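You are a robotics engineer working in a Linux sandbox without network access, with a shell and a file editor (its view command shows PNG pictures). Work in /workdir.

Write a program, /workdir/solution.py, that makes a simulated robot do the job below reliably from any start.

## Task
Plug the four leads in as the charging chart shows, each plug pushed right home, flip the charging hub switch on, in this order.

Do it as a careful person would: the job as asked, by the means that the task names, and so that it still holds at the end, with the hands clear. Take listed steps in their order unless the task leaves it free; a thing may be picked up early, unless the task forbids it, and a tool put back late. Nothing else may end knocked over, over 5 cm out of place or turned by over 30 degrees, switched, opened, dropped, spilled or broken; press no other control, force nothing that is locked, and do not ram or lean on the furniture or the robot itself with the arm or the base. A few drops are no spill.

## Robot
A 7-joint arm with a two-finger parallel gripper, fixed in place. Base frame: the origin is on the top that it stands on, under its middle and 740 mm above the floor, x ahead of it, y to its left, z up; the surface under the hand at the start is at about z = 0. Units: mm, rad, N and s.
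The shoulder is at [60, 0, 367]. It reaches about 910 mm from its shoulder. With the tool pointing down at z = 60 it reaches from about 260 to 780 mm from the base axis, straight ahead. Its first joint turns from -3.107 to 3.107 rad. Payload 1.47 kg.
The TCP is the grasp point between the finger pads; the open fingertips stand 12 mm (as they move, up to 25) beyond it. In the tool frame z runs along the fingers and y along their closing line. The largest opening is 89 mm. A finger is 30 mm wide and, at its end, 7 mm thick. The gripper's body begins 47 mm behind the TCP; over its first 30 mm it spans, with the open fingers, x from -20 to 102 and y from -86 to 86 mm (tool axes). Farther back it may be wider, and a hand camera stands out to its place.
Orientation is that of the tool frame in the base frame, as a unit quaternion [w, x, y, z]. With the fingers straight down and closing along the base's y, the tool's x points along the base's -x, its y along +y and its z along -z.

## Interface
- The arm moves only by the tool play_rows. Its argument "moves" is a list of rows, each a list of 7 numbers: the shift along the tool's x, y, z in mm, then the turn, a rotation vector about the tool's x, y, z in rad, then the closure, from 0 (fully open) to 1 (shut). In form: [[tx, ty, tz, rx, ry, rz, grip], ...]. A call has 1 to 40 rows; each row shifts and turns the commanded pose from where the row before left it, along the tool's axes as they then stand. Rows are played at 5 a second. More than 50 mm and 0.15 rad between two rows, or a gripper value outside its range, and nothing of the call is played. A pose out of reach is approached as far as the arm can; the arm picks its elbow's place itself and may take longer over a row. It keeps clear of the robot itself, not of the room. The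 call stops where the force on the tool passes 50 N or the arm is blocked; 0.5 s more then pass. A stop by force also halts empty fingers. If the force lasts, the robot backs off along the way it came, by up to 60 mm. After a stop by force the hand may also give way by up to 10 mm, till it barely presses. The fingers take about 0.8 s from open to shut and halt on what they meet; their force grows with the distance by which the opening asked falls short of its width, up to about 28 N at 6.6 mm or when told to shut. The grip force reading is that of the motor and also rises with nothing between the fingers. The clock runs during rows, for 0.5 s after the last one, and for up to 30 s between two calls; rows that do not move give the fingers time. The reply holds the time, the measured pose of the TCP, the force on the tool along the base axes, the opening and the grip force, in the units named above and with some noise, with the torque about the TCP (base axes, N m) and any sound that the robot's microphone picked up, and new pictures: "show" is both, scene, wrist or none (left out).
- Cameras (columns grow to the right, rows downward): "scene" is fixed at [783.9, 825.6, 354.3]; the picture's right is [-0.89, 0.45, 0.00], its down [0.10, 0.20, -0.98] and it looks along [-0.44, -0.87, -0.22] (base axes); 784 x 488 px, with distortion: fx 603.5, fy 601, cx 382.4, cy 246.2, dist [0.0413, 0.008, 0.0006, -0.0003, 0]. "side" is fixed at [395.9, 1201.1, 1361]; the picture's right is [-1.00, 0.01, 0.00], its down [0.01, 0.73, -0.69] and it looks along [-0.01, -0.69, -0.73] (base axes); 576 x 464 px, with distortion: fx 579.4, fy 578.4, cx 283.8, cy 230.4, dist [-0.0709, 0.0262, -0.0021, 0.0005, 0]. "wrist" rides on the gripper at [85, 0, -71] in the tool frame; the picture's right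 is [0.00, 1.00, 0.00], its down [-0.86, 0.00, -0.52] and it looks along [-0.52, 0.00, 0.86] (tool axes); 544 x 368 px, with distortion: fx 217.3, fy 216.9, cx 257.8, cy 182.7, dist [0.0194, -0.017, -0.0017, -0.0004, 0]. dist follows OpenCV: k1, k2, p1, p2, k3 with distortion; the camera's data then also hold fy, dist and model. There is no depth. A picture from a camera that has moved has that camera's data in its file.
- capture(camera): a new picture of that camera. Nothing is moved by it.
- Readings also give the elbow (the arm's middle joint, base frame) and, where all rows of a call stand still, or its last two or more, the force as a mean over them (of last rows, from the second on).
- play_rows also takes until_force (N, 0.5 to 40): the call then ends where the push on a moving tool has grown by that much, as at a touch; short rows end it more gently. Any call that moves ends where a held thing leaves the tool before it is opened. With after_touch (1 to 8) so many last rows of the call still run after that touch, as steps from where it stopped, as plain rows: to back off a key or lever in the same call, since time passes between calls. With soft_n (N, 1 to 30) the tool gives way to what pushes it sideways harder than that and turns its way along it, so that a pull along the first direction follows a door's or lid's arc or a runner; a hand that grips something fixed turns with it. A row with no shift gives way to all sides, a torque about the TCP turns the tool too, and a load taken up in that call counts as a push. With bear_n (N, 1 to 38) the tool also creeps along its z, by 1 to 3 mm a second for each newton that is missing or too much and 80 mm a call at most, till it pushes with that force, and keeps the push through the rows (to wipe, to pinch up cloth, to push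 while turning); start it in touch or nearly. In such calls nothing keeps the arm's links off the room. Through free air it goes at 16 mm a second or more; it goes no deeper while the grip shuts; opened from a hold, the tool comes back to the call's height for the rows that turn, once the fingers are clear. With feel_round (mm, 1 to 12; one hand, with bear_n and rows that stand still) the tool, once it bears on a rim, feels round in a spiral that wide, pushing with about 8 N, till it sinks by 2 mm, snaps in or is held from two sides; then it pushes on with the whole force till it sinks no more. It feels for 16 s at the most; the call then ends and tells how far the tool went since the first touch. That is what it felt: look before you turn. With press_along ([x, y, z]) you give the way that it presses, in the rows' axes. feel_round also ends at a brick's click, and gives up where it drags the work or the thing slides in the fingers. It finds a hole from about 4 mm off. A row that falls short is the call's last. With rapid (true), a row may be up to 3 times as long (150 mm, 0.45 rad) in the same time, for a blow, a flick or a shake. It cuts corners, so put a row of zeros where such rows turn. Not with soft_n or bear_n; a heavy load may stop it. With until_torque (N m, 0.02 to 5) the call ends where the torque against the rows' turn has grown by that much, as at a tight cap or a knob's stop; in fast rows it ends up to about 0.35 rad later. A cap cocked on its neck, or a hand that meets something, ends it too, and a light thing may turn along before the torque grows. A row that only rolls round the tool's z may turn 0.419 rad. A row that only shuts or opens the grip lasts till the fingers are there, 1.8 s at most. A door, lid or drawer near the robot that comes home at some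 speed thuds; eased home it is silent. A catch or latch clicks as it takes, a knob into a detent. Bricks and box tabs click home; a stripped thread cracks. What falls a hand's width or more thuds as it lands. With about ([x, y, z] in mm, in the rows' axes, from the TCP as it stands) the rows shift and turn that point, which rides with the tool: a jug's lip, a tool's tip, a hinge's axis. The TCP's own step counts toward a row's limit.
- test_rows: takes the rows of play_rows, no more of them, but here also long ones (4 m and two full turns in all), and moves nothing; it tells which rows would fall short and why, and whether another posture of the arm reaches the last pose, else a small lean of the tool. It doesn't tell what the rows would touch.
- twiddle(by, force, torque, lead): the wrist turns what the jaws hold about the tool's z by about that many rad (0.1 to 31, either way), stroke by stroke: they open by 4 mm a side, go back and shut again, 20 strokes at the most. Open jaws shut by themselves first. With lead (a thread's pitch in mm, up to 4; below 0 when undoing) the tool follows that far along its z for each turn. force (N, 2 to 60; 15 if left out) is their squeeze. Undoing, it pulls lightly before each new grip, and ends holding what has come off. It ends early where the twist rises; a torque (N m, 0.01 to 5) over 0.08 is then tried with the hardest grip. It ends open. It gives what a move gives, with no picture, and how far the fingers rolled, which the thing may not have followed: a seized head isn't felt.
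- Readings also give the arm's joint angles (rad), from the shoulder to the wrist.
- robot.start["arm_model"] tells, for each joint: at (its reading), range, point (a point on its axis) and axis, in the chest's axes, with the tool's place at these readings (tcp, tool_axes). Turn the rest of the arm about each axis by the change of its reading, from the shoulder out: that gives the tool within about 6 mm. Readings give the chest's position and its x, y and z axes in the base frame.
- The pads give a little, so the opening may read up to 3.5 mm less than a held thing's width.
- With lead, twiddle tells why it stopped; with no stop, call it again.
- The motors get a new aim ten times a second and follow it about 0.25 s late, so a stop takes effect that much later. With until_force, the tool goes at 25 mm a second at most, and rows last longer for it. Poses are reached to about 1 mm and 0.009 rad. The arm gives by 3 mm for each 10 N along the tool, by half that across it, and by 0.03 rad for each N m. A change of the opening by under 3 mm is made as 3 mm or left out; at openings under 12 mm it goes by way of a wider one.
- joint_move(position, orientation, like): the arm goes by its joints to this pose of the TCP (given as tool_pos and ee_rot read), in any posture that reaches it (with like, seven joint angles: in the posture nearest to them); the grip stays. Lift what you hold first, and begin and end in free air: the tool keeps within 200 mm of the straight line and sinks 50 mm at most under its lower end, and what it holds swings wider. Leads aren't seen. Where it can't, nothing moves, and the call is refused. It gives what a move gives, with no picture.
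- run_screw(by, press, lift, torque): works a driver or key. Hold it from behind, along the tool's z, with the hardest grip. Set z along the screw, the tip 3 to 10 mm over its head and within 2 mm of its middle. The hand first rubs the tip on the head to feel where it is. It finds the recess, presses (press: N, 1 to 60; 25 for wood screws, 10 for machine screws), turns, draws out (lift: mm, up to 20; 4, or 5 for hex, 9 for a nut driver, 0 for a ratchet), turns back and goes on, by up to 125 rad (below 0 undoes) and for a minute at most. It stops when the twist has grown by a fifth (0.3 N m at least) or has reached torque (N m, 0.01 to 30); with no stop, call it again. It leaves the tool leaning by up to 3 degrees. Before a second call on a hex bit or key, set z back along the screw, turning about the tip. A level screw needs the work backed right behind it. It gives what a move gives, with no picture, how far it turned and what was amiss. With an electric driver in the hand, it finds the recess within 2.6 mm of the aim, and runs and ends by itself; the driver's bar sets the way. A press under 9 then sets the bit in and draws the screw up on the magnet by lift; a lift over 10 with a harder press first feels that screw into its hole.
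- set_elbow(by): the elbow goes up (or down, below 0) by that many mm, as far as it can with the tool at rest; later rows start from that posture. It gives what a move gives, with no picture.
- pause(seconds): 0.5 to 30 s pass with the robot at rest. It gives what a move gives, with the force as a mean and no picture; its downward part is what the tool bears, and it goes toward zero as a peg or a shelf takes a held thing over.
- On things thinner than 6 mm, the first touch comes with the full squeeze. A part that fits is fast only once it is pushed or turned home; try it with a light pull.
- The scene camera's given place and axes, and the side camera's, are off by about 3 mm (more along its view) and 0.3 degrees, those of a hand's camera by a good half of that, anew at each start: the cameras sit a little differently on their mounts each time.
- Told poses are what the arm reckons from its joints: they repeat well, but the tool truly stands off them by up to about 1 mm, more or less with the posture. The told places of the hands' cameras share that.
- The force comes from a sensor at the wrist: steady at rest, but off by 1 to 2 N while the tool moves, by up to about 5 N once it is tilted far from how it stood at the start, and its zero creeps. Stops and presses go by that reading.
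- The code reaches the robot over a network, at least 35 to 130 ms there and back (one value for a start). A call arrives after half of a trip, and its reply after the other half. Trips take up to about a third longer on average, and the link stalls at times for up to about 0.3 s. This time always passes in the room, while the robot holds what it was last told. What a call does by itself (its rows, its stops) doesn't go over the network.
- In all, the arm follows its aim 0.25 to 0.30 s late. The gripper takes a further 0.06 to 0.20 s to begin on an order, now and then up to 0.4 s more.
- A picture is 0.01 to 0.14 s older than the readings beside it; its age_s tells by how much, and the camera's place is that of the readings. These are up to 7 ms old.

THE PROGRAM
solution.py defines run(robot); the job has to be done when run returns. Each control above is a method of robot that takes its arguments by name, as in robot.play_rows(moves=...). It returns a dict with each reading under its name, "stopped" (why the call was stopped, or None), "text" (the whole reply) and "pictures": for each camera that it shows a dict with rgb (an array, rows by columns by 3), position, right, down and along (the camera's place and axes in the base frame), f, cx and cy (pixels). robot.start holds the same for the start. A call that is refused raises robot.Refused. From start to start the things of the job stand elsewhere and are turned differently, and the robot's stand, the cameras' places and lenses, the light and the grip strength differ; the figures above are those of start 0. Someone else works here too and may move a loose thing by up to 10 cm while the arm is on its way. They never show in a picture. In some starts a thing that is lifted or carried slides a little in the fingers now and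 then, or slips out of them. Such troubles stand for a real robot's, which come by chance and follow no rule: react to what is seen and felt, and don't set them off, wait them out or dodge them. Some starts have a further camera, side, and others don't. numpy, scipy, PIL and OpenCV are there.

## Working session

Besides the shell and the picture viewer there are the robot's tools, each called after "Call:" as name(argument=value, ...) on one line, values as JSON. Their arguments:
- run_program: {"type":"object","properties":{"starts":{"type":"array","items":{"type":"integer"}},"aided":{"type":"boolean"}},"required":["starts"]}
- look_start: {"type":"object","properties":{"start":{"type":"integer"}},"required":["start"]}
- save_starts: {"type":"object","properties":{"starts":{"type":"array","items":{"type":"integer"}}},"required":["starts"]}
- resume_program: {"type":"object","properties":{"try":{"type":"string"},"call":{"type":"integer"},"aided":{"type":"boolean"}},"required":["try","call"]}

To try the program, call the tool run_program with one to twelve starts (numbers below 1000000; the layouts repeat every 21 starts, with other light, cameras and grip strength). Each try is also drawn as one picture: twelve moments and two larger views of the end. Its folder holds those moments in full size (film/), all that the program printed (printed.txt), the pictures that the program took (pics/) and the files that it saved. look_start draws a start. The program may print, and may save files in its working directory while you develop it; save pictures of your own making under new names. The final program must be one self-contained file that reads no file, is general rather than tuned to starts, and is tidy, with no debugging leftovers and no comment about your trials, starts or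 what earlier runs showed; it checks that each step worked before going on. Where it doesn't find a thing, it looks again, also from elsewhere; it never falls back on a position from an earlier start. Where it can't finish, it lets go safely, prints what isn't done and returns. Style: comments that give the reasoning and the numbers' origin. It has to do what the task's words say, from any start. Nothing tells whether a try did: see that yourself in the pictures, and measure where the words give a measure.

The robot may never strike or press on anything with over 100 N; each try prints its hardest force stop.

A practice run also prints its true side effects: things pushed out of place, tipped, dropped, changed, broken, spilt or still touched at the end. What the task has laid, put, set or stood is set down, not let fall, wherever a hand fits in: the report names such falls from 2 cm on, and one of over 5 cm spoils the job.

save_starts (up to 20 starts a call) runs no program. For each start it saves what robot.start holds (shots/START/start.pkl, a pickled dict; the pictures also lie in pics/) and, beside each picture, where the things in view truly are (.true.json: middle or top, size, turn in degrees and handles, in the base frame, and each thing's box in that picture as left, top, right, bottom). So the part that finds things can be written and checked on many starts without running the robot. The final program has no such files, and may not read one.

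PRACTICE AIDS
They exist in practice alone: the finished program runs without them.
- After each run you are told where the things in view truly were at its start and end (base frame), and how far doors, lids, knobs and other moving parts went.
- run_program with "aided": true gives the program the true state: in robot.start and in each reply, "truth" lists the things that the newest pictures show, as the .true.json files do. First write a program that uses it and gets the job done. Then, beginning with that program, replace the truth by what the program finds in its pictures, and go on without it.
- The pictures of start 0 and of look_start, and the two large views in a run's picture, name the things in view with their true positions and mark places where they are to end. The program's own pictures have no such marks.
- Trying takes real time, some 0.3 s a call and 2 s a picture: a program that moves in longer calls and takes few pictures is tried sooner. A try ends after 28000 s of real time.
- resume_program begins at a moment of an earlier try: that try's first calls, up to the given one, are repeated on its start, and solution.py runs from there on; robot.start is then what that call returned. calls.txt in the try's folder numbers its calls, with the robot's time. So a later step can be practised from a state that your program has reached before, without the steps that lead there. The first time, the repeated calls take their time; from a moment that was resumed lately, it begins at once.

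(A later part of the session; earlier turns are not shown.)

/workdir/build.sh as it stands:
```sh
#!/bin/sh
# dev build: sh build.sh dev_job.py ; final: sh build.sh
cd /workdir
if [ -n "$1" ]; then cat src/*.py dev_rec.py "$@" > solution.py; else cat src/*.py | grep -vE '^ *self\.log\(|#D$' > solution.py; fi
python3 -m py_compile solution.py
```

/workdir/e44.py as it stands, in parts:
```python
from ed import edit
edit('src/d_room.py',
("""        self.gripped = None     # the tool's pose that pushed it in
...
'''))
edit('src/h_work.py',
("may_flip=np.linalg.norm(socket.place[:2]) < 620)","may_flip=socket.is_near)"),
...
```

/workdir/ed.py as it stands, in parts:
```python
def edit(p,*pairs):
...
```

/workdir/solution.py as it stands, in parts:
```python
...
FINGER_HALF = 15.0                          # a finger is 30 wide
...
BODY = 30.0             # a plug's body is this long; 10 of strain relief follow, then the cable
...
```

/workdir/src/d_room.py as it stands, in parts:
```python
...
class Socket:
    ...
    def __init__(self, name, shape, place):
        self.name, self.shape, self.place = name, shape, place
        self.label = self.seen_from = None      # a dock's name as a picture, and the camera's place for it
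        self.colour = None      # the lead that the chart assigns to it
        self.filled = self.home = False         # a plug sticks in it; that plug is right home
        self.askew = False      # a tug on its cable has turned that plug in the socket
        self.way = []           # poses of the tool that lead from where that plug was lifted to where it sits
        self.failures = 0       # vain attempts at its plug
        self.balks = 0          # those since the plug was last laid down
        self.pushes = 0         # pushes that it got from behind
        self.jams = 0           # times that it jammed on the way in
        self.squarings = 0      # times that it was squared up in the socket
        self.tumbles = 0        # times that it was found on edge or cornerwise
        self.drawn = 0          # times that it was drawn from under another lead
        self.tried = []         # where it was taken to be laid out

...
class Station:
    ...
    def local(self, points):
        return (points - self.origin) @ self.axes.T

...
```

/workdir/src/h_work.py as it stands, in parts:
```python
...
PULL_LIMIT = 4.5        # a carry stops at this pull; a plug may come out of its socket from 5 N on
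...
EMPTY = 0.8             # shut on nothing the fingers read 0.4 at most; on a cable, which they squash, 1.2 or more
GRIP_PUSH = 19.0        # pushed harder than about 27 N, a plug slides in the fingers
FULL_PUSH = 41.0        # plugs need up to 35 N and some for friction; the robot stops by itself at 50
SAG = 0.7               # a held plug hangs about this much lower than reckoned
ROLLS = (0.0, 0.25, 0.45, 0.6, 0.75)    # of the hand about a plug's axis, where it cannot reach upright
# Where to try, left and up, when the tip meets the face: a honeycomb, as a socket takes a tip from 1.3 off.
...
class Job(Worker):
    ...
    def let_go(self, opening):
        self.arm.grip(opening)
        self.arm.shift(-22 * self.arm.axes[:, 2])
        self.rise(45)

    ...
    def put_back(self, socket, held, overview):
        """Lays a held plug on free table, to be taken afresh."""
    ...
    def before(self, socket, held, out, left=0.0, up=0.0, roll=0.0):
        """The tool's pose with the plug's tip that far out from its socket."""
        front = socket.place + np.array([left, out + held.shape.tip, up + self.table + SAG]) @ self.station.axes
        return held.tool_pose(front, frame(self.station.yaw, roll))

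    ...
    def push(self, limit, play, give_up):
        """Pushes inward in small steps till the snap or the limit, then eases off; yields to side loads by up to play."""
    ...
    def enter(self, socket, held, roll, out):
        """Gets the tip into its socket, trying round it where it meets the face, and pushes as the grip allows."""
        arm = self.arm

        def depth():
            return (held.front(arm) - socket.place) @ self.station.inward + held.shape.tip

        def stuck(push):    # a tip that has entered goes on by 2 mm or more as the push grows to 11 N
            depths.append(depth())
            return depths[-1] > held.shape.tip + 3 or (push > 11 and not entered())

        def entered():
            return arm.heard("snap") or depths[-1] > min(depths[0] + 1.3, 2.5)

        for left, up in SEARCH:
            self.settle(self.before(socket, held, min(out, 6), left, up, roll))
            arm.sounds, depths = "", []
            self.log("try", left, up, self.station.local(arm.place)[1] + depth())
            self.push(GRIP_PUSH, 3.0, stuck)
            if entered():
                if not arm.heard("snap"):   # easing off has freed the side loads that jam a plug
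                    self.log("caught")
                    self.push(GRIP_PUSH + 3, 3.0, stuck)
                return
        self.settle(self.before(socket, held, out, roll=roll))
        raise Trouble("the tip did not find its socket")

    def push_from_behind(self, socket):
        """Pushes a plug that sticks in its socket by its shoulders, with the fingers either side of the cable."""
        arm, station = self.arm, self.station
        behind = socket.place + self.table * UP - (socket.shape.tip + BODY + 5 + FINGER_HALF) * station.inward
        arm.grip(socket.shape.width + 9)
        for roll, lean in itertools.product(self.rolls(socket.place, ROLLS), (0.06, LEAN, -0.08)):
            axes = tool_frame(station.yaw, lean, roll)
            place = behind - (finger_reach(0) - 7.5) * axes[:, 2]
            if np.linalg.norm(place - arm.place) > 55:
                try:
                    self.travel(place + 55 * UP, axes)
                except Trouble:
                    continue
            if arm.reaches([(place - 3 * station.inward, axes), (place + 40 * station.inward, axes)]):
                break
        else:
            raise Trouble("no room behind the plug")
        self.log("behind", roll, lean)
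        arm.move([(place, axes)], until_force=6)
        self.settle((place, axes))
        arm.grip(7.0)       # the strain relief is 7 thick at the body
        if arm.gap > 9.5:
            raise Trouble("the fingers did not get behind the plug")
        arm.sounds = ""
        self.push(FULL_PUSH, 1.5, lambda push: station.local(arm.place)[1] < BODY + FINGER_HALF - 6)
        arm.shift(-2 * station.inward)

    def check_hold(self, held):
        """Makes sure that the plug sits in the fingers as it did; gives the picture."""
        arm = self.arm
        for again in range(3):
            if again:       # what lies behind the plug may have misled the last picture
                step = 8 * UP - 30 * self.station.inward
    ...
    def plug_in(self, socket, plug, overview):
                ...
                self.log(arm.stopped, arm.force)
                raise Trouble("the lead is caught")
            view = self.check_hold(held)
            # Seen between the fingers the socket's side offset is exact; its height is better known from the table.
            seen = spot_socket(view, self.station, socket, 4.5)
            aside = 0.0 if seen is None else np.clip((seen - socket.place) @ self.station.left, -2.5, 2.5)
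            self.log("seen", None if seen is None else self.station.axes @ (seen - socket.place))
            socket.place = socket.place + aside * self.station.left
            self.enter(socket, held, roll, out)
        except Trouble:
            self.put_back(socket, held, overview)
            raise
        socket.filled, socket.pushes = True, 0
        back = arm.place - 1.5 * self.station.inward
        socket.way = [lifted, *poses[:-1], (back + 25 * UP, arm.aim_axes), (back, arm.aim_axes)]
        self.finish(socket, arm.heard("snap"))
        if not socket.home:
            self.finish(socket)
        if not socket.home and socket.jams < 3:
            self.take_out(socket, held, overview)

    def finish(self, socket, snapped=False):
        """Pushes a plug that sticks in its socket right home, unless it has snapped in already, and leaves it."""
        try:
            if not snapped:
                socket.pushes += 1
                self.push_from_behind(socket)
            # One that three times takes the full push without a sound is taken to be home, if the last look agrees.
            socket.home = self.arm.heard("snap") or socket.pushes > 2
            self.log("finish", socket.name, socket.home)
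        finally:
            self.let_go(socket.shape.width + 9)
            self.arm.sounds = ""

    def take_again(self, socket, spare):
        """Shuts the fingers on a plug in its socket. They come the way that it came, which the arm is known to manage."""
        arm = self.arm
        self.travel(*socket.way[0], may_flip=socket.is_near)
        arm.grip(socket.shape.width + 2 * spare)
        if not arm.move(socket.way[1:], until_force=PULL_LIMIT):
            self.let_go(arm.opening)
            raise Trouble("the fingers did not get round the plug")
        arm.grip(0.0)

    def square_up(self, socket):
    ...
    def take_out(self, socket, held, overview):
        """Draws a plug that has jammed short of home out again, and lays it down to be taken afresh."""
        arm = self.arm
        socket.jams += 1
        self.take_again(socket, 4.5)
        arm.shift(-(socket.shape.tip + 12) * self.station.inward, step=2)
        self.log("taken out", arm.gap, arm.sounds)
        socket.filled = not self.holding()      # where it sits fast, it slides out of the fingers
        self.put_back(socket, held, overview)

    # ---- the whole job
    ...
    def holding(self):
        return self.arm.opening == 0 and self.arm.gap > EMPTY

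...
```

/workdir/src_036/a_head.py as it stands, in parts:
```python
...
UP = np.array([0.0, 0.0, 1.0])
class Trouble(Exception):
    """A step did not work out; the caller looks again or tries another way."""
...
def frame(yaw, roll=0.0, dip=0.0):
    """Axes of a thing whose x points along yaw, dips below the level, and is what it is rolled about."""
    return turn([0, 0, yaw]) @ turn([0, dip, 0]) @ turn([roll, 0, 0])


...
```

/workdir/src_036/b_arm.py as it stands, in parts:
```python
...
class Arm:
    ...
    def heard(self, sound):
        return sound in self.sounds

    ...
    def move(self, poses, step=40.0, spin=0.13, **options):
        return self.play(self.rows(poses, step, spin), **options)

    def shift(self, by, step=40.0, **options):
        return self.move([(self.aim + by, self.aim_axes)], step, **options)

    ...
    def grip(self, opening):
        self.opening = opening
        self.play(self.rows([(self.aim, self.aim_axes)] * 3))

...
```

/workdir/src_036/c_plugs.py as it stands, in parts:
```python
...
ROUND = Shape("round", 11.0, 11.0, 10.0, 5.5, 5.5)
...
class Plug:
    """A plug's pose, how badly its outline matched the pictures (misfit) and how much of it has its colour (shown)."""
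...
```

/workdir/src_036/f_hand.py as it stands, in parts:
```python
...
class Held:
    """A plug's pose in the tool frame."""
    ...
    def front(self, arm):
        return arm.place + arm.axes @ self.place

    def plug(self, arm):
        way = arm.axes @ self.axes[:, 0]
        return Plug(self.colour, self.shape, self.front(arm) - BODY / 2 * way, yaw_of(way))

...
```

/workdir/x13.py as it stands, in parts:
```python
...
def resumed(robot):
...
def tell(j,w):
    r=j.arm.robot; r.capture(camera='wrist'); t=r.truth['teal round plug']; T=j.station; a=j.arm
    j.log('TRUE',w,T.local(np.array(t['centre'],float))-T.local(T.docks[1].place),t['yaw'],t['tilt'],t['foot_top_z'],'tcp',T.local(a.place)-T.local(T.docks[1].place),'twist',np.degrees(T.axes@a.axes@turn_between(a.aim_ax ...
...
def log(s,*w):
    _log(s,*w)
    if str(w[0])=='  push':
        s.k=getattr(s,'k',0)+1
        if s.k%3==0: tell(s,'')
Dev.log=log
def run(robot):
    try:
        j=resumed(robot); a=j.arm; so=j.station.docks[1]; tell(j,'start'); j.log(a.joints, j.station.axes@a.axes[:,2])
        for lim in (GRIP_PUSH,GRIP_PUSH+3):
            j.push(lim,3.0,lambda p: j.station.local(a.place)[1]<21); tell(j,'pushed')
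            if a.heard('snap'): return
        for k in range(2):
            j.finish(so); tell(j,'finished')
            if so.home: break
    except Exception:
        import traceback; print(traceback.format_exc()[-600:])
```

```bash
cd /workdir; cat runs/039_start117/dev.txt | cut -c1-220
```

```text
   1  104.3 TRUE start [-1.5 33.5 0.2] -135.0 91 [22.0, 38.0] tcp [-11.8 43.3 21.5] twist [0.0 0.0 0.0] gap 10.6
   1  104.3 [0.27 1.5 0.79 0.77 -1.19 0.7 -1.29] [0.43 -0.15 -0.89]
   2  106.5   push 33.6 [-0.42 0.42 0.1] [0.78 -0.3] 
   3  107.3   push 33.5 [-2.62 2.9 0.9] [0.92 -0.3] 
   4  108.1   push 33.1 [0.4 4.6 0.4] [0.64 -0.2] 
   5  108.1 TRUE  [-0.1 23.6 0.2] -134.0 91 [22.0, 38.0] tcp [-11.2 33.1 21.3] twist [0.32 0.04 0.23] gap 10.6
   6  108.9   push 32.3 [-1.4 6.5 1.3] [0.57 0.0] 
   7  109.7   push 31.7 [-1.1 7.8 1.2] [0.42 0.0] 
   8  110.5   push 31.1 [0.3 9.5 0.4] [0.14 0.2] 
   9  110.5 TRUE  [-0.1 22.2 0.2] -133.0 91 [22.0, 38.0] tcp [-11.7 31.1 21.7] twist [0.63 -0.02 0.67] gap 10.6
  10  111.4   push 30.0 [-1.6 10.3 1.1] [0.57 0.2] 
  11  112.2   push 29.7 [-2.0 12.9 2.0] [0.57 0.3] 
  12  113.0   push 29.4 [-1.1 14.8 2.6] [0.42 0.3] 
  13  113.0 TRUE  [-0.1 20.8 0.2] -134.0 90 [22.0, 38.0] tcp [-11.4 29.4 21.8] twist [1.4 0.19 0.88] gap 10.6
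  14  113.8   push 29.2 [0.6 15.7 1.2] [0.21 0.4] 
  15  114.6   push 28.8 [-1.3 18.2 2.1] [0.21 0.4] 
  16  115.4   push 27.9 [0.7 19.4 1.1] [0.42 0.0] 
  17  115.4 TRUE  [-0.8 20.1 -0.8] -133.0 91 [21.0, 38.0] tcp [-11.4 27.9 21.5] twist [1.7 0.15 1.37] gap 10.6
  19  116.6 TRUE pushed [-0.1 19.4 -0.8] -134.0 91 [21.0, 38.0] tcp [-11.5 28.5 21.6] twist [0.17 -0.06 -0.06] gap 10.6
  20  118.0   push 28.5 [-2.19 0.35 1.0] [0.14 0.1] 
  21  118.8   push 28.5 [-2.33 2.76 1.1] [-0.07 0.2] 
  22  119.5   push 28.2 [0.4 4.4 0.9] [-0.35 0.4] 
  23  119.5 TRUE  [-0.8 20.1 0.2] -133.0 91 [22.0, 38.0] tcp [-11.8 28.2 22.0] twist [0.31 -0.04 0.49] gap 10.6
  24  120.4   push 28.2 [-1.1 6.4 1.7] [-0.35 0.5] 
  25  121.2   push 28.1 [-3.1 8.8 3.1] [-0.28 0.6] 
  26  122.0   push 28.0 [-0.9 10.8 1.8] [-0.57 0.7] 
  27  122.0 TRUE  [-0.8 20.1 0.2] -133.0 90 [22.0, 38.0] tcp [-12.0 28.0 22.3] twist [0.81 0.08 0.86] gap 10.6
  28  122.8   push 27.8 [-1.0 13.0 2.1] [-0.71 0.8] 
  29  123.6   push 27.8 [-1.6 14.6 1.6] [-0.42 0.6] 
  30  124.3   push 27.7 [-1.6 16.9 2.0] [-0.57 0.7] 
  31  124.3 TRUE  [-0.8 20.1 0.2] -133.0 90 [23.0, 38.0] tcp [-12.0 27.7 22.3] twist [1.34 0.02 1.51] gap 10.6
  32  125.2   push 26.9 [-2.6 17.9 2.0] [-0.92 1.4] 
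  33  126.0   push 17.4 [0.5 12.1 2.6] [-1.2 4.4] 
  35  126.9 TRUE pushed [0.6 20.1 -1.8] -135.0 95 [19.0, 37.0] tcp [-12.5 18.4 26.0] twist [0.12 0.15 0.05] gap 0.0
  43  128.6 behind 0.45 0.06
  49  137.5   push 50.5 [0.07 0.35 0.4] [0.14 -0.1] 
  50  137.5 TRUE  [0.6 20.1 -1.8] -135.0 94 [20.0, 37.0] tcp [-7.6 50.5 16.2] twist [0.0 0.0 0.0] gap 8.0
  51  139.1   push 50.4 [0.49 2.76 0.1] [-0.07 -0.3] 
  52  139.9   push 50.4 [-1.3 4.7 0.7] [0.14 -0.5] 
  53  140.7   push 50.3 [-1.5 6.7 0.7] [0.21 -0.5] 
  54  140.7 TRUE  [0.6 20.1 -1.8] -135.0 94 [19.0, 37.0] tcp [-7.5 50.3 15.8] twist [0.29 -0.02 0.43] gap 7.6
  55  141.5   push 50.2 [-0.7 9.1 1.0] [0.07 -0.5] 
  56  142.3   push 50.3 [-1.8 11.3 1.5] [0.21 -0.9] 
  57  143.1   push 50.2 [1.1 12.4 0.3] [-0.0 -0.9] 
  58  143.1 TRUE  [0.6 20.1 -1.8] -135.0 95 [19.0, 38.0] tcp [-7.7 50.2 15.4] twist [0.84 -0.09 0.98] gap 8.0
  59  143.9   push 50.0 [-1.8 15.3 1.7] [0.21 -1.1] 
  60  144.7   push 50.0 [0.4 17.1 1.6] [0.14 -1.1] 
  61  145.5   push 49.9 [-0.5 18.9 1.1] [0.07 -1.1] 
  62  145.5 TRUE  [0.6 20.1 -1.8] -135.0 95 [18.0, 38.0] tcp [-7.6 49.9 15.2] twist [1.22 -0.02 1.43] gap 8.0
  63  146.3   push 49.7 [1.5 21.0 1.1] [0.14 -1.4] 
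  64  147.8   push 49.6 [-0.6 23.5 0.8] [0.49 -1.5] 
  65  148.6   push 49.4 [-2.5 25.7 2.3] [0.71 -1.7] 
  66  148.6 TRUE  [1.3 19.4 -1.8] -135.0 96 [18.0, 38.0] tcp [-7.0 49.4 14.6] twist [1.6 0.52 1.55] gap 7.2
  67  149.4   push 49.2 [-2.3 28.3 1.6] [0.71 -1.7] 
  68  150.2   push 49.1 [-0.4 30.8 1.7] [0.57 -1.7] 
  69  151.4 HARD play_rows stopped in row 1: the arm was blocked; the commanded pose is now the measured one
  69  151.4   push 49.0 [-2.4 1.41 2.0] [-0.07 -0.9] 
  70  151.4 TRUE  [0.6 20.1 -1.8] -135.0 95 [18.0, 38.0] tcp [-7.8 49.0 15.4] twist [0.0 0.0 0.0] gap 7.2
  71  152.3   push 49.2 [-0.64 3.46 1.4] [-0.14 -0.9] 
  72  153.1   push 49.2 [-2.1 5.7 2.0] [-0.21 -0.9] 
  73  153.8   push 49.0 [0.8 7.4 0.7] [-0.35 -0.8] 
  74  153.8 TRUE  [0.6 20.1 -1.8] -135.0 95 [19.0, 38.0] tcp [-8.1 49.0 15.5] twist [0.03 -0.05 0.53] gap 7.2
  75  154.7   push 49.0 [-1.6 10.1 1.8] [-0.35 -0.7] 
  76  155.4   push 48.9 [0.1 12.5 2.1] [-0.21 -0.8] 
  77  156.2   push 48.8 [-1.8 14.4 2.2] [-0.28 -0.8] 
  78  156.2 TRUE  [0.6 20.1 -1.8] -135.0 95 [18.0, 38.0] tcp [-8.0 48.8 15.5] twist [0.36 0.14 1.02] gap 7.2
  81  159.8 finish tooth False
  85  164.7 TRUE finished [0.6 20.1 -1.8] -135.0 94 [19.0, 37.0] tcp [-16.6 51.6 79.8] twist [0.02 -0.0 0.22] gap 20.1
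  86  166.7 travel 0 1
  88  168.6 behind 0.45 0.06
  93  177.2   push 50.7 [0.21 0.92 0.0] [0.42 -0.2] 
  94  177.9   push 50.7 [-0.92 2.9 1.1] [0.57 -0.2] 
  95  179.3   push 50.6 [0.6 5.2 -0.2] [0.35 -0.6] 
  96  179.3 TRUE  [0.6 20.1 -1.8] -136.0 94 [20.0, 37.0] tcp [-7.5 50.6 16.1] twist [0.16 -0.17 0.15] gap 7.2
  97  180.7   push 50.4 [-1.6 7.7 1.2] [0.14 -1.0] 
  98  181.4   push 50.4 [0.5 9.4 -0.5] [0.0 -1.1] 
  99  182.2   push 50.4 [-1.0 12.0 0.9] [0.0 -1.1] 
 100  182.2 TRUE  [0.6 20.1 -1.8] -135.0 94 [19.0, 38.0] tcp [-7.9 50.4 15.6] twist [0.34 0.09 0.6] gap 7.2
 101  183.1   push 50.3 [-2.3 14.6 1.9] [0.21 -1.3] 
 102  183.8   push 50.2 [-2.3 17.0 2.5] [0.35 -1.4] 
 103  184.6   push 50.1 [-0.6 19.0 1.3] [0.14 -1.4] 
 104  184.6 TRUE  [0.6 20.1 -1.8] -135.0 95 [19.0, 38.0] tcp [-7.7 50.1 15.3] twist [0.86 0.09 1.09] gap 7.2
 105  185.4   push 49.9 [-2.6 21.7 2.9] [0.21 -1.5] 
 106  186.2   push 49.8 [1.8 22.3 0.7] [0.0 -1.4] 
 107  187.0   push 49.5 [-2.7 25.9 2.4] [-0.14 -1.5] 
 108  187.0 TRUE  [0.6 20.1 -1.8] -134.0 96 [18.0, 38.0] tcp [-8.0 49.5 15.2] twist [1.29 0.33 1.6] gap 7.2
 109  187.8   push 49.4 [1.9 26.9 0.6] [-0.28 -1.4] 
 110  188.6   push 49.4 [-0.5 29.1 1.7] [-0.28 -1.4] 
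 111  189.4   push 49.1 [-1.3 31.8 1.5] [0.0 -1.6] 
 112  189.4 TRUE  [0.6 20.1 -1.8] -134.0 96 [18.0, 38.0] tcp [-7.9 49.1 15.1] twist [1.77 0.44 2.07] gap 7.2
 113  190.8 HARD play_rows stopped in row 1: the arm was blocked; the commanded pose is now the measured one
 113  190.8   push 49.0 [-0.92 1.34 1.3] [-0.35 -1.0] 
 114  191.5   push 49.1 [-1.77 3.46 1.6] [-0.28 -1.1] 
 115  192.3   push 49.0 [-1.1 5.9 1.9] [-0.35 -1.0] 
 116  192.3 TRUE  [0.6 20.1 -1.8] -134.0 95 [18.0, 38.0] tcp [-8.2 49.0 15.7] twist [-0.25 0.17 0.21] gap 7.2
 117  193.2   push 49.1 [1.3 7.8 0.6] [-0.42 -1.1] 
 118  193.9   push 49.0 [-0.4 10.3 1.8] [-0.35 -1.0] 
 119  194.7   push 48.9 [-3.0 12.9 2.8] [-0.21 -1.0] 
 120  194.7 TRUE  [0.6 20.1 -1.8] -134.0 95 [18.0, 38.0] tcp [-8.1 48.9 15.7] twist [0.21 0.39 0.57] gap 7.2
 121  195.6   push 48.9 [-1.1 14.8 2.2] [-0.21 -1.0] 
 124  198.3 finish tooth False
 128  201.6 TRUE finished [0.6 20.1 -1.8] -135.0 94 [19.0, 38.0] tcp [-17.2 50.8 79.4] twist [-0.12 -0.01 -0.11] gap 20.1
```

```bash
cd /workdir; cat > st5.py <<'E'
import glob,re,numpy as np,collections
rows=[]
for f in sorted(glob.glob('runs/0[23]*/dev.txt')):
    name=None;seq=[];mode=None
    def flush():
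        if len(seq)>1:
            snap=any(s[3] for s in seq); P=[s[1] for s in seq]
            slip=None
            for a,b in zip(seq,seq[1:]):
                if a[0]-b[0]>3.5 and not b[3] and a[1]>8: slip=(a[1],round(a[0]-b[0],1),b[2])
            rows.append((f.split('/')[1],name,mode,snap,max(P),slip))
        seq.clear()
    for l in open(f):
        w=l.split()
        if len(w)<3: continue
        if w[2]=='push':
            m=re.match(r'.*push (\S+) \[(\S+) (\S+) (\S+)\] \[(\S+) (\S+)\](.*)',l)
            if m: seq.append((float(m[1]),float(m[3]),(float(m[5]),float(m[6])),'snap' in m[7]))
            continue
        if w[2] in('TRUE','HARD'): continue
        flush()
        if w[2]=='next': name=w[3]
        if w[2]=='try': mode='g1'
        if w[2]=='caught': mode='g2'
        if w[2]=='behind': mode='b'
    flush()
print('slips:')
for r in rows:
    if r[5]: print(r)
by=collections.defaultdict(list)
for r in rows:
    if r[3]: by[(r[1],r[2])].append(round(r[4]))
for k in sorted(by,key=str): print(k,len(by[k]),sorted(by[k]))
print('no snap from behind',[(r[0],r[1],round(r[4])) for r in rows if r[2]=='b' and not r[3]])
print('no snap g2',collections.Counter(r[1] for r in rows if r[2]=='g2' and not r[3]))
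E
python3 st5.py
```

```text
slips:
('030_start68', 'night', 'g2', True, 21.2, (21.2, 4.3, (-0.56, 1.2)))
('030_start82', 'baby', 'g2', False, 16.3, (16.3, 10.6, (-1.07, 2.5)))
('034_start110', 'tooth', 'g2', False, 17.5, (17.5, 3.9, (-1.09, 3.0)))
('037_start138', 'tooth', 'g2', False, 19.9, (19.9, 8.9, (-1.88, 3.0)))
('039_start117', None, None, False, 19.4, (17.9, 9.5, (-1.2, 4.4)))
('baby', 'b') 4 [8, 11, 20, 23]
('baby', 'g1') 36 [9, 9, 10, 10, 11, 11, 11, 11, 11, 11, 12, 12, 13, 13, 13, 13, 14, 14, 14, 14, 16, 16, 16, 16, 16, 16, 16, 16, 17, 17, 17, 18, 18, 18, 18, 18]
('baby', 'g2') 1 [17]
('face', 'b') 1 [11]
('face', 'g1') 30 [7, 7, 9, 10, 10, 10, 10, 11, 12, 13, 13, 13, 14, 14, 14, 14, 14, 15, 15, 15, 15, 15, 16, 16, 17, 18, 18, 18, 19, 20]
('face', 'g2') 3 [18, 18, 22]
('night', 'g1') 29 [8, 8, 9, 10, 11, 12, 12, 12, 13, 13, 13, 14, 14, 15, 15, 15, 16, 16, 16, 16, 17, 17, 18, 18, 18, 18, 19, 19, 19]
('night', 'g2') 8 [16, 17, 18, 18, 21, 21, 21, 22]
('port1', 'b') 1 [17]
('port1', 'g1') 41 [7, 10, 10, 10, 10, 10, 10, 11, 11, 12, 12, 12, 12, 12, 12, 13, 13, 13, 14, 14, 14, 14, 14, 14, 14, 15, 16, 16, 17, 17, 17, 17, 18, 18, 18, 18, 18, 18, 19, 19, 19]
('port1', 'g2') 1 [22]
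('port2', 'g1') 35 [8, 8, 9, 10, 10, 10, 10, 10, 10, 10, 11, 11, 11, 11, 12, 12, 12, 12, 13, 14, 15, 15, 15, 16, 16, 16, 16, 16, 17, 17, 18, 18, 18, 18, 19]
('port2', 'g2') 4 [15, 19, 20, 20]
('port3', 'g1') 34 [8, 8, 8, 8, 10, 10, 10, 10, 10, 10, 10, 11, 11, 11, 11, 12, 12, 12, 13, 13, 14, 14, 14, 14, 14, 14, 14, 15, 15, 15, 16, 16, 18, 18]
('port3', 'g2') 3 [17, 20, 20]
('port4', 'b') 2 [14, 40]
('port4', 'g1') 35 [8, 9, 9, 10, 10, 10, 11, 11, 11, 11, 11, 11, 11, 11, 12, 12, 12, 12, 12, 12, 12, 13, 13, 13, 14, 14, 15, 15, 15, 16, 16, 16, 16, 17, 18]
('tooth', 'b') 3 [18, 22, 31]
('tooth', 'g1') 24 [8, 9, 10, 10, 10, 10, 10, 11, 12, 12, 12, 12, 12, 12, 13, 13, 13, 14, 14, 15, 15, 16, 17, 17]
('tooth', 'g2') 11 [-1, 0, 6, 6, 7, 7, 9, 12, 17, 20, 21]
no snap from behind [('027_start13', 'baby', 36), ('029_start13', 'baby', 3), ('029_start13', 'baby', 3), ('039_start117', None, 31), ('039_start117', None, 32)]
no snap g2 Counter({'baby': 7, 'tooth': 4, 'port4': 2, 'port1': 1, 'face': 1})
```

```bash
cd /workdir
python3 - <<'E'
from ed import edit
edit('src/h_work.py',
("""GRIP_PUSH = 19.0        # pushed harder than about 27 N, a plug slides in the fingers
""","""GRIP_PUSH = 19.0        # pushed harder than about 27 N, a plug slides in the fingers
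FAR_PUSH = 12.0         # the stretched arm twists under load: there it slides from 16 N on, and is left tilted
FAST = 13.0             # a plug that withstands this pull has latched
"""),
("""        \"\"\"Gets the tip into its socket, trying round it where it meets the face, and pushes as the grip allows.\"\"\"
        arm = self.arm
""","""        \"\"\"Gets the tip into its socket, trying round it where it meets the face, and pushes as the grip allows.

        Gives the tool's pose for taking the plug again.\"\"\"
        arm, station = self.arm, self.station
        limit = GRIP_PUSH if socket.is_near else FAR_PUSH
"""),
("""            return (held.front(arm) - socket.place) @ self.station.inward + held.shape.tip
""","""            return (held.front(arm) - socket.place) @ station.inward + held.shape.tip
"""),
("""            self.log("try", left, up, self.station.local(arm.place)[1] + depth())
            self.push(GRIP_PUSH, 3.0, stuck)
""","""            self.log("try", left, up, self.station.local(arm.place)[1] + depth())
            self.push(limit, 3.0, stuck)
"""),
("""                    self.push(GRIP_PUSH + 3, 3.0, stuck)
                return
""","""                    self.push(limit + 2, 3.0, stuck)
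                # The hand may have slid along the plug, so its own place counts only near the reckoned one.
                place, axes = self.before(socket, held, -held.shape.tip, left, up, roll)
                place = place + np.clip(station.axes @ (arm.place - place), -1.5, 1.5) @ station.axes
                return place - 2 * station.inward + 3 * axes[:, 2], axes
"""),
("""            self.enter(socket, held, roll, out)
""","""            place, axes = self.enter(socket, held, roll, out)
"""),
("""        socket.filled, socket.pushes = True, 0
        back = arm.place - 1.5 * self.station.inward
        socket.way = [lifted, *poses[:-1], (back + 25 * UP, arm.aim_axes), (back, arm.aim_axes)]
        self.finish(socket, arm.heard("snap"))
        if not socket.home:
            self.finish(socket)
        if not socket.home and socket.jams < 3:
            self.take_out(socket, held, overview)
""","""        socket.filled, socket.latched, socket.pushes = True, False, 0
        socket.way = [lifted, *poses[:-1], (place + 28 * UP, axes), (place, axes)]
        self.finish(socket, arm.heard("snap"))
        if not socket.home:
            self.finish(socket)
        if not socket.home and socket.jams < 4:
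            self.take_out(socket, held, overview)
"""),
("""            # One that three times takes the full push without a sound is taken to be home, if the last look agrees.
            socket.home = self.arm.heard("snap") or socket.pushes > 2
""","""            if socket.latched and not self.arm.heard("snap"):
                # It only looked short: the row's ends may stand 3 nearer than they were seen from afar.
                socket.place = socket.place - 1.5 * self.station.inward
            socket.home = socket.latched = socket.latched or self.arm.heard("snap")
"""),
("""        if not arm.move(socket.way[1:], until_force=PULL_LIMIT):
            self.let_go(arm.opening)
            raise Trouble("the fingers did not get round the plug")
        arm.grip(0.0)
""","""        if arm.move(socket.way[1:], until_force=PULL_LIMIT):
            arm.grip(0.0)
            if abs(arm.gap - socket.shape.width) < 3:
                return
        self.let_go(socket.shape.width + 2 * spare)
        raise Trouble("the fingers did not get round the plug")
"""),
("""        arm.shift(-(socket.shape.tip + 12) * self.station.inward, step=2)
        self.log("taken out", arm.gap, arm.sounds)
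        socket.filled = not self.holding()      # where it sits fast, it slides out of the fingers
        self.put_back(socket, held, overview)
""","""        start = arm.place
        arm.shift(-(socket.shape.tip + 12) * self.station.inward, step=1, until_force=FAST)
        self.log("taken out", arm.gap, arm.sounds, arm.force, arm.stopped, np.linalg.norm(arm.place - start))
        socket.filled = socket.latched = np.linalg.norm(arm.place - start) < socket.shape.tip
        if socket.filled:
            arm.move([(arm.place, arm.aim_axes)], step=8)
            return self.let_go(socket.shape.width + 9)
        self.put_back(socket, held, overview)
"""))
edit('src/d_room.py',
("""        self.askew = False ""","""        self.latched = False    # that plug has been heard to snap in, or has withstood a pull
        self.askew = False """))
s=open('x13.py').read()
s=s[:s.index('def run(robot):')]
s=s.replace("if s.k%3==0: tell(s,'')","if s.k%4==0: tell(s,'')")
s+='''MODE=%r
def run(robot):
    try:
        j=resumed(robot); a=j.arm; T=j.station; so=T.docks[1]; tell(j,'start')
        held=Held(Plug(1,ROUND,so.place+np.array([-1.0,33.5,0.2])@T.axes,T.yaw),a.place,a.axes); held.axes=a.axes.T@frame(T.yaw,0)
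        held.place=a.axes.T@(so.place+np.array([0,18.0,0.7])@T.axes-a.place); j.held=held
        start=(a.place,a.axes)
        global FAR_PUSH
        if MODE=='wedge': FAR_PUSH=19.0
        place,axes=j.enter(so,held,0.0,10); tell(j,'entered'); j.log(T.local(place)-T.local(so.place))
        so.filled=True
        so.way=[(start[0]+70*UP-30*T.inward,start[1]),(place+28*UP,axes),(place,axes)]
        j.finish(so,a.heard('snap')); tell(j,'finished')
        if not so.home:
            j.take_again(so,4.5); tell(j,'taken'); p0=a.place; f0=a.force
            for k in range(18):
                a.shift(-2*T.inward); j.log('pull',(p0-a.place)@T.inward,T.axes@(a.force-f0),a.gap,a.sounds)
                if (p0-a.place)@T.inward>14: break
            tell(j,'pulled')
    except Exception:
        import traceback; print(traceback.format_exc()[-600:])
'''
open('x14.py','w').write(s.replace("MODE=%r","MODE='wedge'"))
open('x15.py','w').write(s.replace("MODE=%r","MODE='new'"))
E
sh build.sh dev_job.py x14.py
```

```text
(no output)
```

Call:
resume_program(try="036_start117", call=97, aided=true)

```text
start 117: the program ran to its end; ended at 166 s after 78 calls; force stops 0; side effects: teal lead b is still touched; picture: runs/040_start117/film.png
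truly, at the start (base frame, mm): teal lead middle [585.0, 421.0, 2.0]; teal wide plug middle [505.0, 318.0, 5.0], turned 152.0 degrees; teal round plug middle [543.0, 297.0, 6.0], turned 152.0 degrees; orange lead middle [277.0, 222.0, 2.0]; orange wide plug middle [348.0, 331.0, 5.0], turned -43.0 degrees; orange narrow plug middle [380.0, 300.0, 5.0], turned -43.0 degrees; purple lead middle [512.0, 516.0, 2.0]; purple wide plug middle [426.0, 418.0, 5.0], turned 148.0 degrees; purple round plug middle [463.0, 395.0, 6.0], turned 148.0 degrees; red lead middle [299.0, 115.0, 2.0]; red wide plug middle [385.0, 213.0, 5.0], turned -51.0 degrees; red narrow plug middle [412.0, 179.0, 5.0], turned -51.0 degrees; charging hub switch middle [522.0, 100.0, 56.0], turned to -0.0 degrees (shut 0.0, open 20.0)
truly, at the end (base frame, mm): teal lead middle [569.0, 384.0, 13.0]; teal wide plug middle [535.0, 201.0, 30.0], turned -136.0 degrees; teal round plug middle [743.0, 437.0, 25.0], turned -133.0 degrees; orange lead middle [277.0, 222.0, 2.0]; orange wide plug middle [348.0, 331.0, 5.0], turned -43.0 degrees; orange narrow plug middle [380.0, 300.0, 5.0], turned -43.0 degrees; purple lead middle [524.0, 519.0, 2.0]; purple wide plug middle [426.0, 419.0, 5.0], turned 149.0 degrees; purple round plug middle [535.0, 382.0, 6.0], turned 170.0 degrees; red lead middle [299.0, 115.0, 2.0]; red wide plug middle [385.0, 213.0, 5.0], turned -51.0 degrees; red narrow plug middle [412.0, 179.0, 5.0], turned -51.0 degrees; charging hub switch middle [522.0, 100.0, 56.0], turned to -0.0 degrees (shut 0.0, open 20.0); cable tie box middle [1097.0, 374.0, 20.0], turned -130.0 degrees; charging chart middle [679.0, 17.0, 133.0], turned -136.0 degrees
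truly, parts that move: charging hub switch turns from 0 (shut) to 20 (open) degrees: -0 at the start, -0 to -0 on the way, -0 at the end
```

```bash
cd /workdir; cat runs/040_start117/dev.txt | cut -c1-200
```

```text
   1  104.3 TRUE start [-1.5 33.5 0.2] -135.0 91 [22.0, 38.0] tcp [-11.8 43.3 21.5] twist [0.0 0.0 0.0] gap 10.6
   2  105.1 try 0 0 35.31
   3  107.3   push 32.8 [0.71 0.57 0.0] [0.92 0.3] 
   4  108.1   push 32.6 [0.42 3.25 0.9] [0.78 0.4] 
   5  108.8   push 32.4 [-0.8 5.4 1.8] [0.85 0.4] 
   6  109.6   push 31.6 [-2.1 6.7 2.5] [1.13 0.4] 
   7  109.6 TRUE  [-0.1 22.2 0.2] -135.0 90 [23.0, 37.0] tcp [-10.5 31.6 21.7] twist [0.43 0.09 0.25] gap 10.6
   8  110.5   push 31.3 [0.4 8.1 1.3] [0.85 0.5] 
   9  111.2   push 30.7 [-1.1 9.8 1.8] [0.57 0.4] 
  10  112.0   push 30.3 [-0.6 11.7 1.9] [0.71 0.5] 
  11  112.8   push 29.6 [-1.7 13.2 1.5] [1.13 0.6] 
  12  112.8 TRUE  [-0.1 20.8 0.2] -135.0 90 [23.0, 38.0] tcp [-10.5 29.6 21.9] twist [1.09 0.42 0.68] gap 10.6
  13  113.6   push 29.3 [0.6 15.0 1.2] [0.85 0.6] 
  14  114.4   push 29.0 [-0.1 17.0 1.8] [0.92 0.3] 
  15  115.2   push 28.7 [-2.2 19.0 2.1] [1.06 0.4] 
  16  116.3 caught
  17  117.5   push 29.4 [-2.55 0.28 0.7] [0.07 0.0] 
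  18  117.5 TRUE  [-0.1 19.4 0.2] -135.0 91 [22.0, 37.0] tcp [-10.5 29.4 21.2] twist [0.0 0.0 0.0] gap 10.6
  19  118.4   push 29.3 [-2.33 2.9 1.0] [-0.14 0.1] 
  20  119.2   push 29.2 [0.4 4.5 0.7] [-0.42 0.3] 
  21  120.0   push 29.1 [-3.8 7.8 2.6] [-0.35 0.4] 
  22  120.7   push 29.0 [0.4 8.7 0.4] [-0.78 0.6] 
  23  120.7 TRUE  [-0.8 20.1 0.2] -134.0 90 [23.0, 37.0] tcp [-11.3 29.0 21.8] twist [0.54 -0.14 0.81] gap 10.6
  24  121.6   push 28.8 [-1.1 11.0 1.2] [-0.78 0.7] 
  25  122.3   push 28.7 [-3.7 13.4 2.3] [-0.71 0.8] 
  26  123.1   push 28.5 [-0.6 15.2 1.8] [-1.27 0.9] 
  27  123.9   push 28.3 [-0.7 17.3 1.5] [-1.27 1.1] 
  28  123.9 TRUE  [-0.8 20.1 0.2] -134.0 89 [23.0, 38.0] tcp [-11.8 28.3 22.3] twist [1.34 0.02 1.51] gap 10.6
  29  124.7   push 28.0 [-2.3 19.3 2.7] [-1.13 1.1] 
  30  125.5   push 27.1 [-1.3 19.9 2.5] [-1.48 1.2] 
  31  126.3   push 17.6 [-2.3 14.6 3.9] [-2.3 4.4] 
  33  127.2 TRUE entered [0.6 20.1 -1.8] -134.0 95 [19.0, 38.0] tcp [-13.0 18.5 25.5] twist [0.08 -0.03 0.13] gap 0.0
  33  127.2 [-11.7 25.4 20.3]
  41  128.9 behind 0.45 0.06
  46  137.0   push 50.5 [0.78 0.49 0.0] [-0.21 0.0] 
  47  137.0 TRUE  [0.6 20.1 -0.8] -135.0 93 [20.0, 37.0] tcp [-7.9 50.5 16.0] twist [0.0 0.0 0.0] gap 7.2
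  48  138.7   push 49.0 [-1.2 2.47 0.8] [0.14 0.3] 
  49  139.6   push 49.0 [1.1 4.2 0.6] [-0.07 0.3] 
  50  140.4   push 48.9 [-0.8 5.9 0.6] [0.14 0.3] 
  51  141.2   push 48.8 [-0.7 8.5 1.1] [0.14 0.2] 
  52  141.2 TRUE  [0.6 20.1 -0.8] -136.0 93 [21.0, 37.0] tcp [-7.5 48.8 16.2] twist [0.47 0.14 0.52] gap 10.6
  53  142.0   push 48.6 [-1.6 10.5 2.0] [0.42 -0.1] 
  54  142.8   push 48.5 [1.3 12.2 0.4] [0.21 -0.2] 
  55  143.8   push 46.0 [-0.6 13.2 -0.2] [0.49 -0.7] 
  56  144.6   push 44.0 [-0.7 13.3 -0.3] [0.07 -1.1] 
  57  144.6 TRUE  [0.6 20.1 -0.8] -135.0 94 [20.0, 37.0] tcp [-7.6 44.0 14.9] twist [0.58 0.49 1.06] gap 10.6
  58  146.0   push 40.8 [1.4 13.0 -0.3] [0.0 -1.1] 
  59  146.8   push 39.4 [-0.6 14.1 0.6] [0.28 -1.1] 
  60  147.5   push 38.1 [1.6 14.3 0.0] [-0.0 -1.4] 
  62  149.3 finish tooth False
  66  152.9 TRUE finished [0.6 20.1 -0.8] -135.0 93 [20.0, 37.0] tcp [-17.8 41.3 79.8] twist [-0.01 0.11 -0.04] gap 19.8
  66  152.9 travel 0 1
  71  161.2 TRUE taken [-0.1 19.4 -0.8] -134.0 93 [20.0, 37.0] tcp [-11.3 24.9 21.1] twist [0.04 -0.02 -0.14] gap 10.6
  72  162.1 pull 0.14 [-0.99 -1.27 0.5] 10.3 
  73  162.8 pull 0.21 [0.49 -3.18 -0.1] 10.3 
  74  163.6 pull 0.49 [0.8 -5.2 0.2] 10.3 
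  75  164.4 pull 0.64 [0.6 -6.0 0.2] 10.3 
  76  165.1 pull 0.71 [0.1 -8.7 0.0] 10.3 
  77  165.9 pull 16.33 [-1.91 3.04 -0.4] 10.3 
  78  165.9 TRUE pulled [-0.1 36.4 -4.8] -133.0 92 [17.0, 33.0] tcp [-11.5 41.3 18.8] twist [0.17 0.25 0.05] gap 10.3
```

```bash
cd /workdir
python3 - <<'E'
from ed import edit
edit('src/h_work.py',
("""FAST = 13.0             # a plug that withstands this pull has latched
""",""),
("""        start = arm.place
        arm.shift(-(socket.shape.tip + 12) * self.station.inward, step=1, until_force=FAST)
        self.log("taken out", arm.gap, arm.sounds, arm.force, arm.stopped, np.linalg.norm(arm.place - start))
        socket.filled = socket.latched = np.linalg.norm(arm.place - start) < socket.shape.tip
        if socket.filled:
""","""        rest, stretch = arm.force, 12 if socket.is_near else 40     # what the arm gives under a pull of 25 N
        arm.shift(-(socket.shape.tip + stretch) * self.station.inward, step=2)
        self.log("taken out", arm.gap, arm.sounds, arm.force, arm.stopped)
        # If the pull lasts or the plug slides out of the fingers, it has latched unheard.
        socket.filled = socket.latched = (arm.force - rest) @ self.station.inward > 8 or arm.gap < socket.shape.width - 3
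        if socket.filled:
"""),
("""        if arm.gap > 9.5:
            raise Trouble("the fingers did not get behind the plug")
        arm.sounds = ""
        self.push(FULL_PUSH, 1.5, lambda push: station.local(arm.place)[1] < BODY + FINGER_HALF - 6)
        arm.shift(-2 * station.inward)
""","""        arm.sounds = ""
        arm.shift(22 * station.inward, step=2, until_force=3)
        arm.move([(arm.place - station.inward, axes)])
        arm.grip(0.0)       # fingers that are not shut hard get prised open by the shoulders
        self.log("on the relief", arm.gap, station.local(arm.place)[1])
        if arm.gap > 9.5:
            raise Trouble("the fingers did not get behind the plug")
        self.push(FULL_PUSH, 1.5, lambda push: arm.gap > 9.5 or station.local(arm.place)[1] < BODY + FINGER_HALF - 6)
"""))
E
grep -n "def push_from_behind" -A34 src/h_work.py; sh build.sh dev_job.py x15.py
```

```text
364:    def push_from_behind(self, socket):
365-        """Pushes a plug that sticks in its socket by its shoulders, with the fingers either side of the cable."""
366-        arm, station = self.arm, self.station
367-        behind = socket.place + self.table * UP - (socket.shape.tip + BODY + 5 + FINGER_HALF) * station.inward
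368-        arm.grip(socket.shape.width + 9)
369-        for roll, lean in itertools.product(self.rolls(socket.place, ROLLS), (0.06, LEAN, -0.08)):
370-            axes = tool_frame(station.yaw, lean, roll)
371-            place = behind - (finger_reach(0) - 7.5) * axes[:, 2]
372-            if np.linalg.norm(place - arm.place) > 55:
373-                try:
374-                    self.travel(place + 55 * UP, axes)
375-                except Trouble:
376-                    continue
377-            if arm.reaches([(place - 3 * station.inward, axes), (place + 40 * station.inward, axes)]):
378-                break
379-        else:
380-            raise Trouble("no room behind the plug")
381-        self.log("behind", roll, lean)
382-        arm.move([(place, axes)], until_force=6)
383-        self.settle((place, axes))
384-        arm.grip(7.0)       # the strain relief is 7 thick at the body
385-        arm.sounds = ""
386-        arm.shift(22 * station.inward, step=2, until_force=3)
387-        arm.move([(arm.place - station.inward, axes)])
388-        arm.grip(0.0)       # fingers that are not shut hard get prised open by the shoulders
389-        self.log("on the relief", arm.gap, station.local(arm.place)[1])
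390-        if arm.gap > 9.5:
391-            raise Trouble("the fingers did not get behind the plug")
392-        self.push(FULL_PUSH, 1.5, lambda push: arm.gap > 9.5 or station.local(arm.place)[1] < BODY + FINGER_HALF - 6)
393-
394-    def check_hold(self, held):
395-        """Makes sure that the plug sits in the fingers as it did; gives the picture."""
396-        arm = self.arm
397-        for again in range(3):
398-            if again:       # what lies behind the plug may have misled the last picture
```

Call:
resume_program(try="036_start117", call=97, aided=true)

```text
start 117: the program ran to its end; ended at 174 s after 86 calls; force stops 0; side effects: teal lead b is still touched; picture: runs/041_start117/film.png
truly, at the start (base frame, mm): teal lead middle [585.0, 421.0, 2.0]; teal wide plug middle [505.0, 318.0, 5.0], turned 152.0 degrees; teal round plug middle [543.0, 297.0, 6.0], turned 152.0 degrees; orange lead middle [277.0, 222.0, 2.0]; orange wide plug middle [348.0, 331.0, 5.0], turned -43.0 degrees; orange narrow plug middle [380.0, 300.0, 5.0], turned -43.0 degrees; purple lead middle [512.0, 516.0, 2.0]; purple wide plug middle [426.0, 418.0, 5.0], turned 148.0 degrees; purple round plug middle [463.0, 395.0, 6.0], turned 148.0 degrees; red lead middle [299.0, 115.0, 2.0]; red wide plug middle [385.0, 213.0, 5.0], turned -51.0 degrees; red narrow plug middle [412.0, 179.0, 5.0], turned -51.0 degrees; charging hub switch middle [522.0, 100.0, 56.0], turned to -0.0 degrees (shut 0.0, open 20.0)
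truly, at the end (base frame, mm): teal lead middle [572.0, 384.0, 14.0]; teal wide plug middle [535.0, 201.0, 30.0], turned -136.0 degrees; teal round plug middle [746.0, 437.0, 28.0], turned -135.0 degrees; orange lead middle [277.0, 222.0, 2.0]; orange wide plug middle [348.0, 331.0, 5.0], turned -43.0 degrees; orange narrow plug middle [380.0, 300.0, 5.0], turned -43.0 degrees; purple lead middle [523.0, 519.0, 2.0]; purple wide plug middle [426.0, 419.0, 5.0], turned 149.0 degrees; purple round plug middle [533.0, 382.0, 6.0], turned 170.0 degrees; red lead middle [299.0, 115.0, 2.0]; red wide plug middle [385.0, 213.0, 5.0], turned -51.0 degrees; red narrow plug middle [412.0, 179.0, 5.0], turned -51.0 degrees; charging hub switch middle [522.0, 100.0, 56.0], turned to -0.0 degrees (shut 0.0, open 20.0); cable tie box middle [1097.0, 374.0, 20.0], turned -130.0 degrees; charging chart middle [679.0, 17.0, 133.0], turned -136.0 degrees
truly, parts that move: charging hub switch turns from 0 (shut) to 20 (open) degrees: -0 at the start, -0 to -0 on the way, -0 at the end
```

```bash
cd /workdir; cat $(ls -d runs/*_start117 | tail -1)/dev.txt | cut -c1-200
```

```text
   1  104.3 TRUE start [-1.5 33.5 0.2] -135.0 91 [22.0, 38.0] tcp [-11.8 43.3 21.5] twist [0.0 0.0 0.0] gap 10.6
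   2  105.1 try 0 0 35.31
   3  106.9   push 33.3 [0.57 -0.99 0.3] [0.49 0.4] 
   4  107.7   push 33.4 [0.21 1.63 0.9] [0.42 0.5] 
   5  108.5   push 32.9 [-1.3 4.3 1.6] [0.64 0.4] 
   6  109.2   push 32.0 [-0.6 6.2 2.3] [0.85 0.7] 
   7  109.2 TRUE  [-0.8 22.9 0.2] -135.0 90 [23.0, 37.0] tcp [-10.8 32.0 22.0] twist [0.67 -0.03 0.09] gap 10.6
   8  110.1   push 31.6 [0.6 7.2 1.1] [0.64 0.8] 
   9  110.8   push 31.4 [-1.3 9.7 1.9] [0.64 0.6] 
  10  111.6   push 30.2 [-2.3 11.0 2.6] [0.85 0.8] 
  11  112.4   push 29.7 [0.3 12.7 1.6] [0.57 0.9] 
  12  112.4 TRUE  [-0.1 20.8 0.2] -134.0 90 [23.0, 38.0] tcp [-11.1 29.7 22.2] twist [1.27 0.06 0.75] gap 10.6
  13  113.5 caught
  14  114.7   push 30.1 [1.48 -0.64 -0.4] [-0.14 0.1] 
  15  115.5   push 30.1 [-1.56 1.41 0.9] [-0.14 0.2] 
  16  116.2   push 30.0 [-0.92 3.89 1.1] [-0.21 0.2] 
  17  117.0   push 29.9 [-2.1 5.9 1.5] [0.07 0.1] 
  18  117.0 TRUE  [-0.1 20.8 0.2] -135.0 91 [22.0, 37.0] tcp [-10.7 29.9 21.8] twist [0.39 0.19 0.23] gap 10.6
  19  117.9   push 29.7 [-0.9 8.4 1.0] [-0.07 0.2] 
  20  118.6   push 29.7 [0.8 9.7 0.9] [-0.21 0.1] 
  21  119.4   push 29.5 [-0.6 12.0 0.9] [-0.14 -0.2] 
  22  120.2   push 29.2 [-0.8 13.9 1.3] [0.0 -0.5] 
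  23  120.2 TRUE  [-0.1 20.8 0.2] -134.0 91 [22.0, 37.0] tcp [-10.8 29.2 21.2] twist [0.71 0.04 0.84] gap 10.6
  24  121.0   push 28.6 [-0.6 16.1 1.9] [0.07 0.1] 
  26  122.2 TRUE entered [-0.8 20.1 0.2] -134.0 91 [22.0, 37.0] tcp [-10.8 29.2 21.9] twist [-0.28 -0.15 -0.21] gap 10.6
  26  122.2 [-9.5 28.4 19.2]
  34  123.9 behind 0.45 0.06
  40  133.0 on the relief 6.8 51.37
  41  134.4   push 51.3 [0.64 1.63 -0.1] [0.21 0.4] 
  42  135.3   push 51.4 [0.57 3.96 0.2] [0.14 0.1] 
  43  136.1   push 51.3 [0.5 5.6 0.0] [0.07 0.2] 
  44  136.1 TRUE  [-0.1 20.8 0.2] -135.0 91 [22.0, 37.0] tcp [-7.6 51.3 15.6] twist [0.0 -0.05 0.42] gap 6.8
  45  136.9   push 51.2 [-0.6 8.1 0.5] [0.14 0.2] 
  46  137.7   push 51.2 [-0.5 10.5 1.0] [0.21 0.2] 
  47  138.4   push 51.2 [-0.0 12.3 1.0] [0.71 -0.3] 
  48  139.2   push 51.1 [1.1 14.5 0.1] [0.85 -0.7] 
  49  139.2 TRUE  [0.6 20.1 -0.8] -135.0 93 [20.0, 38.0] tcp [-6.9 51.1 14.7] twist [0.62 0.03 0.97] gap 6.8
  50  140.1   push 50.8 [-1.1 17.1 1.1] [1.13 -1.3] 
  51  140.8   push 50.7 [-0.1 19.3 0.6] [1.13 -1.3] 
  52  141.6   push 50.5 [-1.2 21.0 1.4] [1.41 -1.6] 
  53  142.4   push 50.4 [1.3 22.6 0.3] [1.2 -1.6] 
  54  142.4 TRUE  [0.6 20.1 -1.8] -136.0 94 [19.0, 38.0] tcp [-6.5 50.4 13.8] twist [1.06 0.16 1.59] gap 6.8
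  55  143.2   push 50.3 [0.1 24.7 0.8] [1.2 -1.5] 
  56  144.0   push 50.2 [-1.3 26.8 2.1] [1.91 -1.8] 
  57  144.8   push 50.0 [-1.6 28.8 1.8] [1.84 -2.0] 
  58  145.5   push 49.7 [0.9 30.8 0.5] [1.77 -2.0] 
  59  145.5 TRUE  [1.3 19.4 -1.8] -136.0 95 [18.0, 38.0] tcp [-6.0 49.7 13.4] twist [1.76 0.26 2.27] gap 6.8
  60  146.9 HARD play_rows stopped in row 1: the arm was blocked; the commanded pose is now the measured one
  60  146.9   push 49.5 [0.14 1.27 0.3] [1.2 -1.9] 
  61  147.7   push 49.5 [-3.2 4.0 2.0] [1.13 -1.9] 
  62  148.4   push 49.4 [-0.4 6.4 0.3] [0.99 -1.8] 
  63  149.2   push 49.4 [-3.2 8.7 1.7] [0.99 -1.7] 
  64  149.2 TRUE  [0.6 20.1 -1.8] -135.0 95 [18.0, 38.0] tcp [-6.7 49.4 13.7] twist [0.33 0.17 0.44] gap 6.8
  65  150.0   push 49.2 [-2.8 11.0 2.1] [0.85 -1.6] 
  66  150.8   push 49.1 [1.4 12.7 0.8] [0.57 -1.5] 
  67  151.6   push 49.1 [-1.5 15.3 1.7] [0.57 -1.4] 
  69  153.5 finish tooth False
  73  157.6 TRUE finished [0.6 20.1 -1.8] -134.0 94 [19.0, 38.0] tcp [-17.8 49.5 76.9] twist [-0.06 0.14 -0.01] gap 20.1
  73  157.6 travel 0 1
  78  166.6 TRUE taken [0.6 20.1 -1.8] -135.0 94 [19.0, 38.0] tcp [-9.8 27.4 19.7] twist [0.06 0.21 0.15] gap 10.6
  79  167.5 pull 0.0 [-0.21 -2.47 0.2] 10.6 
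  80  168.2 pull 0.21 [2.2 -5.6 0.1] 10.6 
  81  169.0 pull 0.28 [0.6 -5.9 0.2] 10.6 
  82  169.8 pull 0.49 [2.1 -7.8 0.3] 10.6 
  83  170.6 pull 0.71 [2.8 -9.4 0.2] 10.6 
  84  172.1 pull 13.58 [2.33 -0.78 -0.1] 10.6 
  85  173.7 pull 14.14 [2.47 -0.35 0.2] 10.6 
  86  173.7 TRUE pulled [1.3 33.5 -1.8] -135.0 92 [20.0, 36.0] tcp [-9.3 41.5 20.1] twist [0.01 0.02 -0.0] gap 10.6
```

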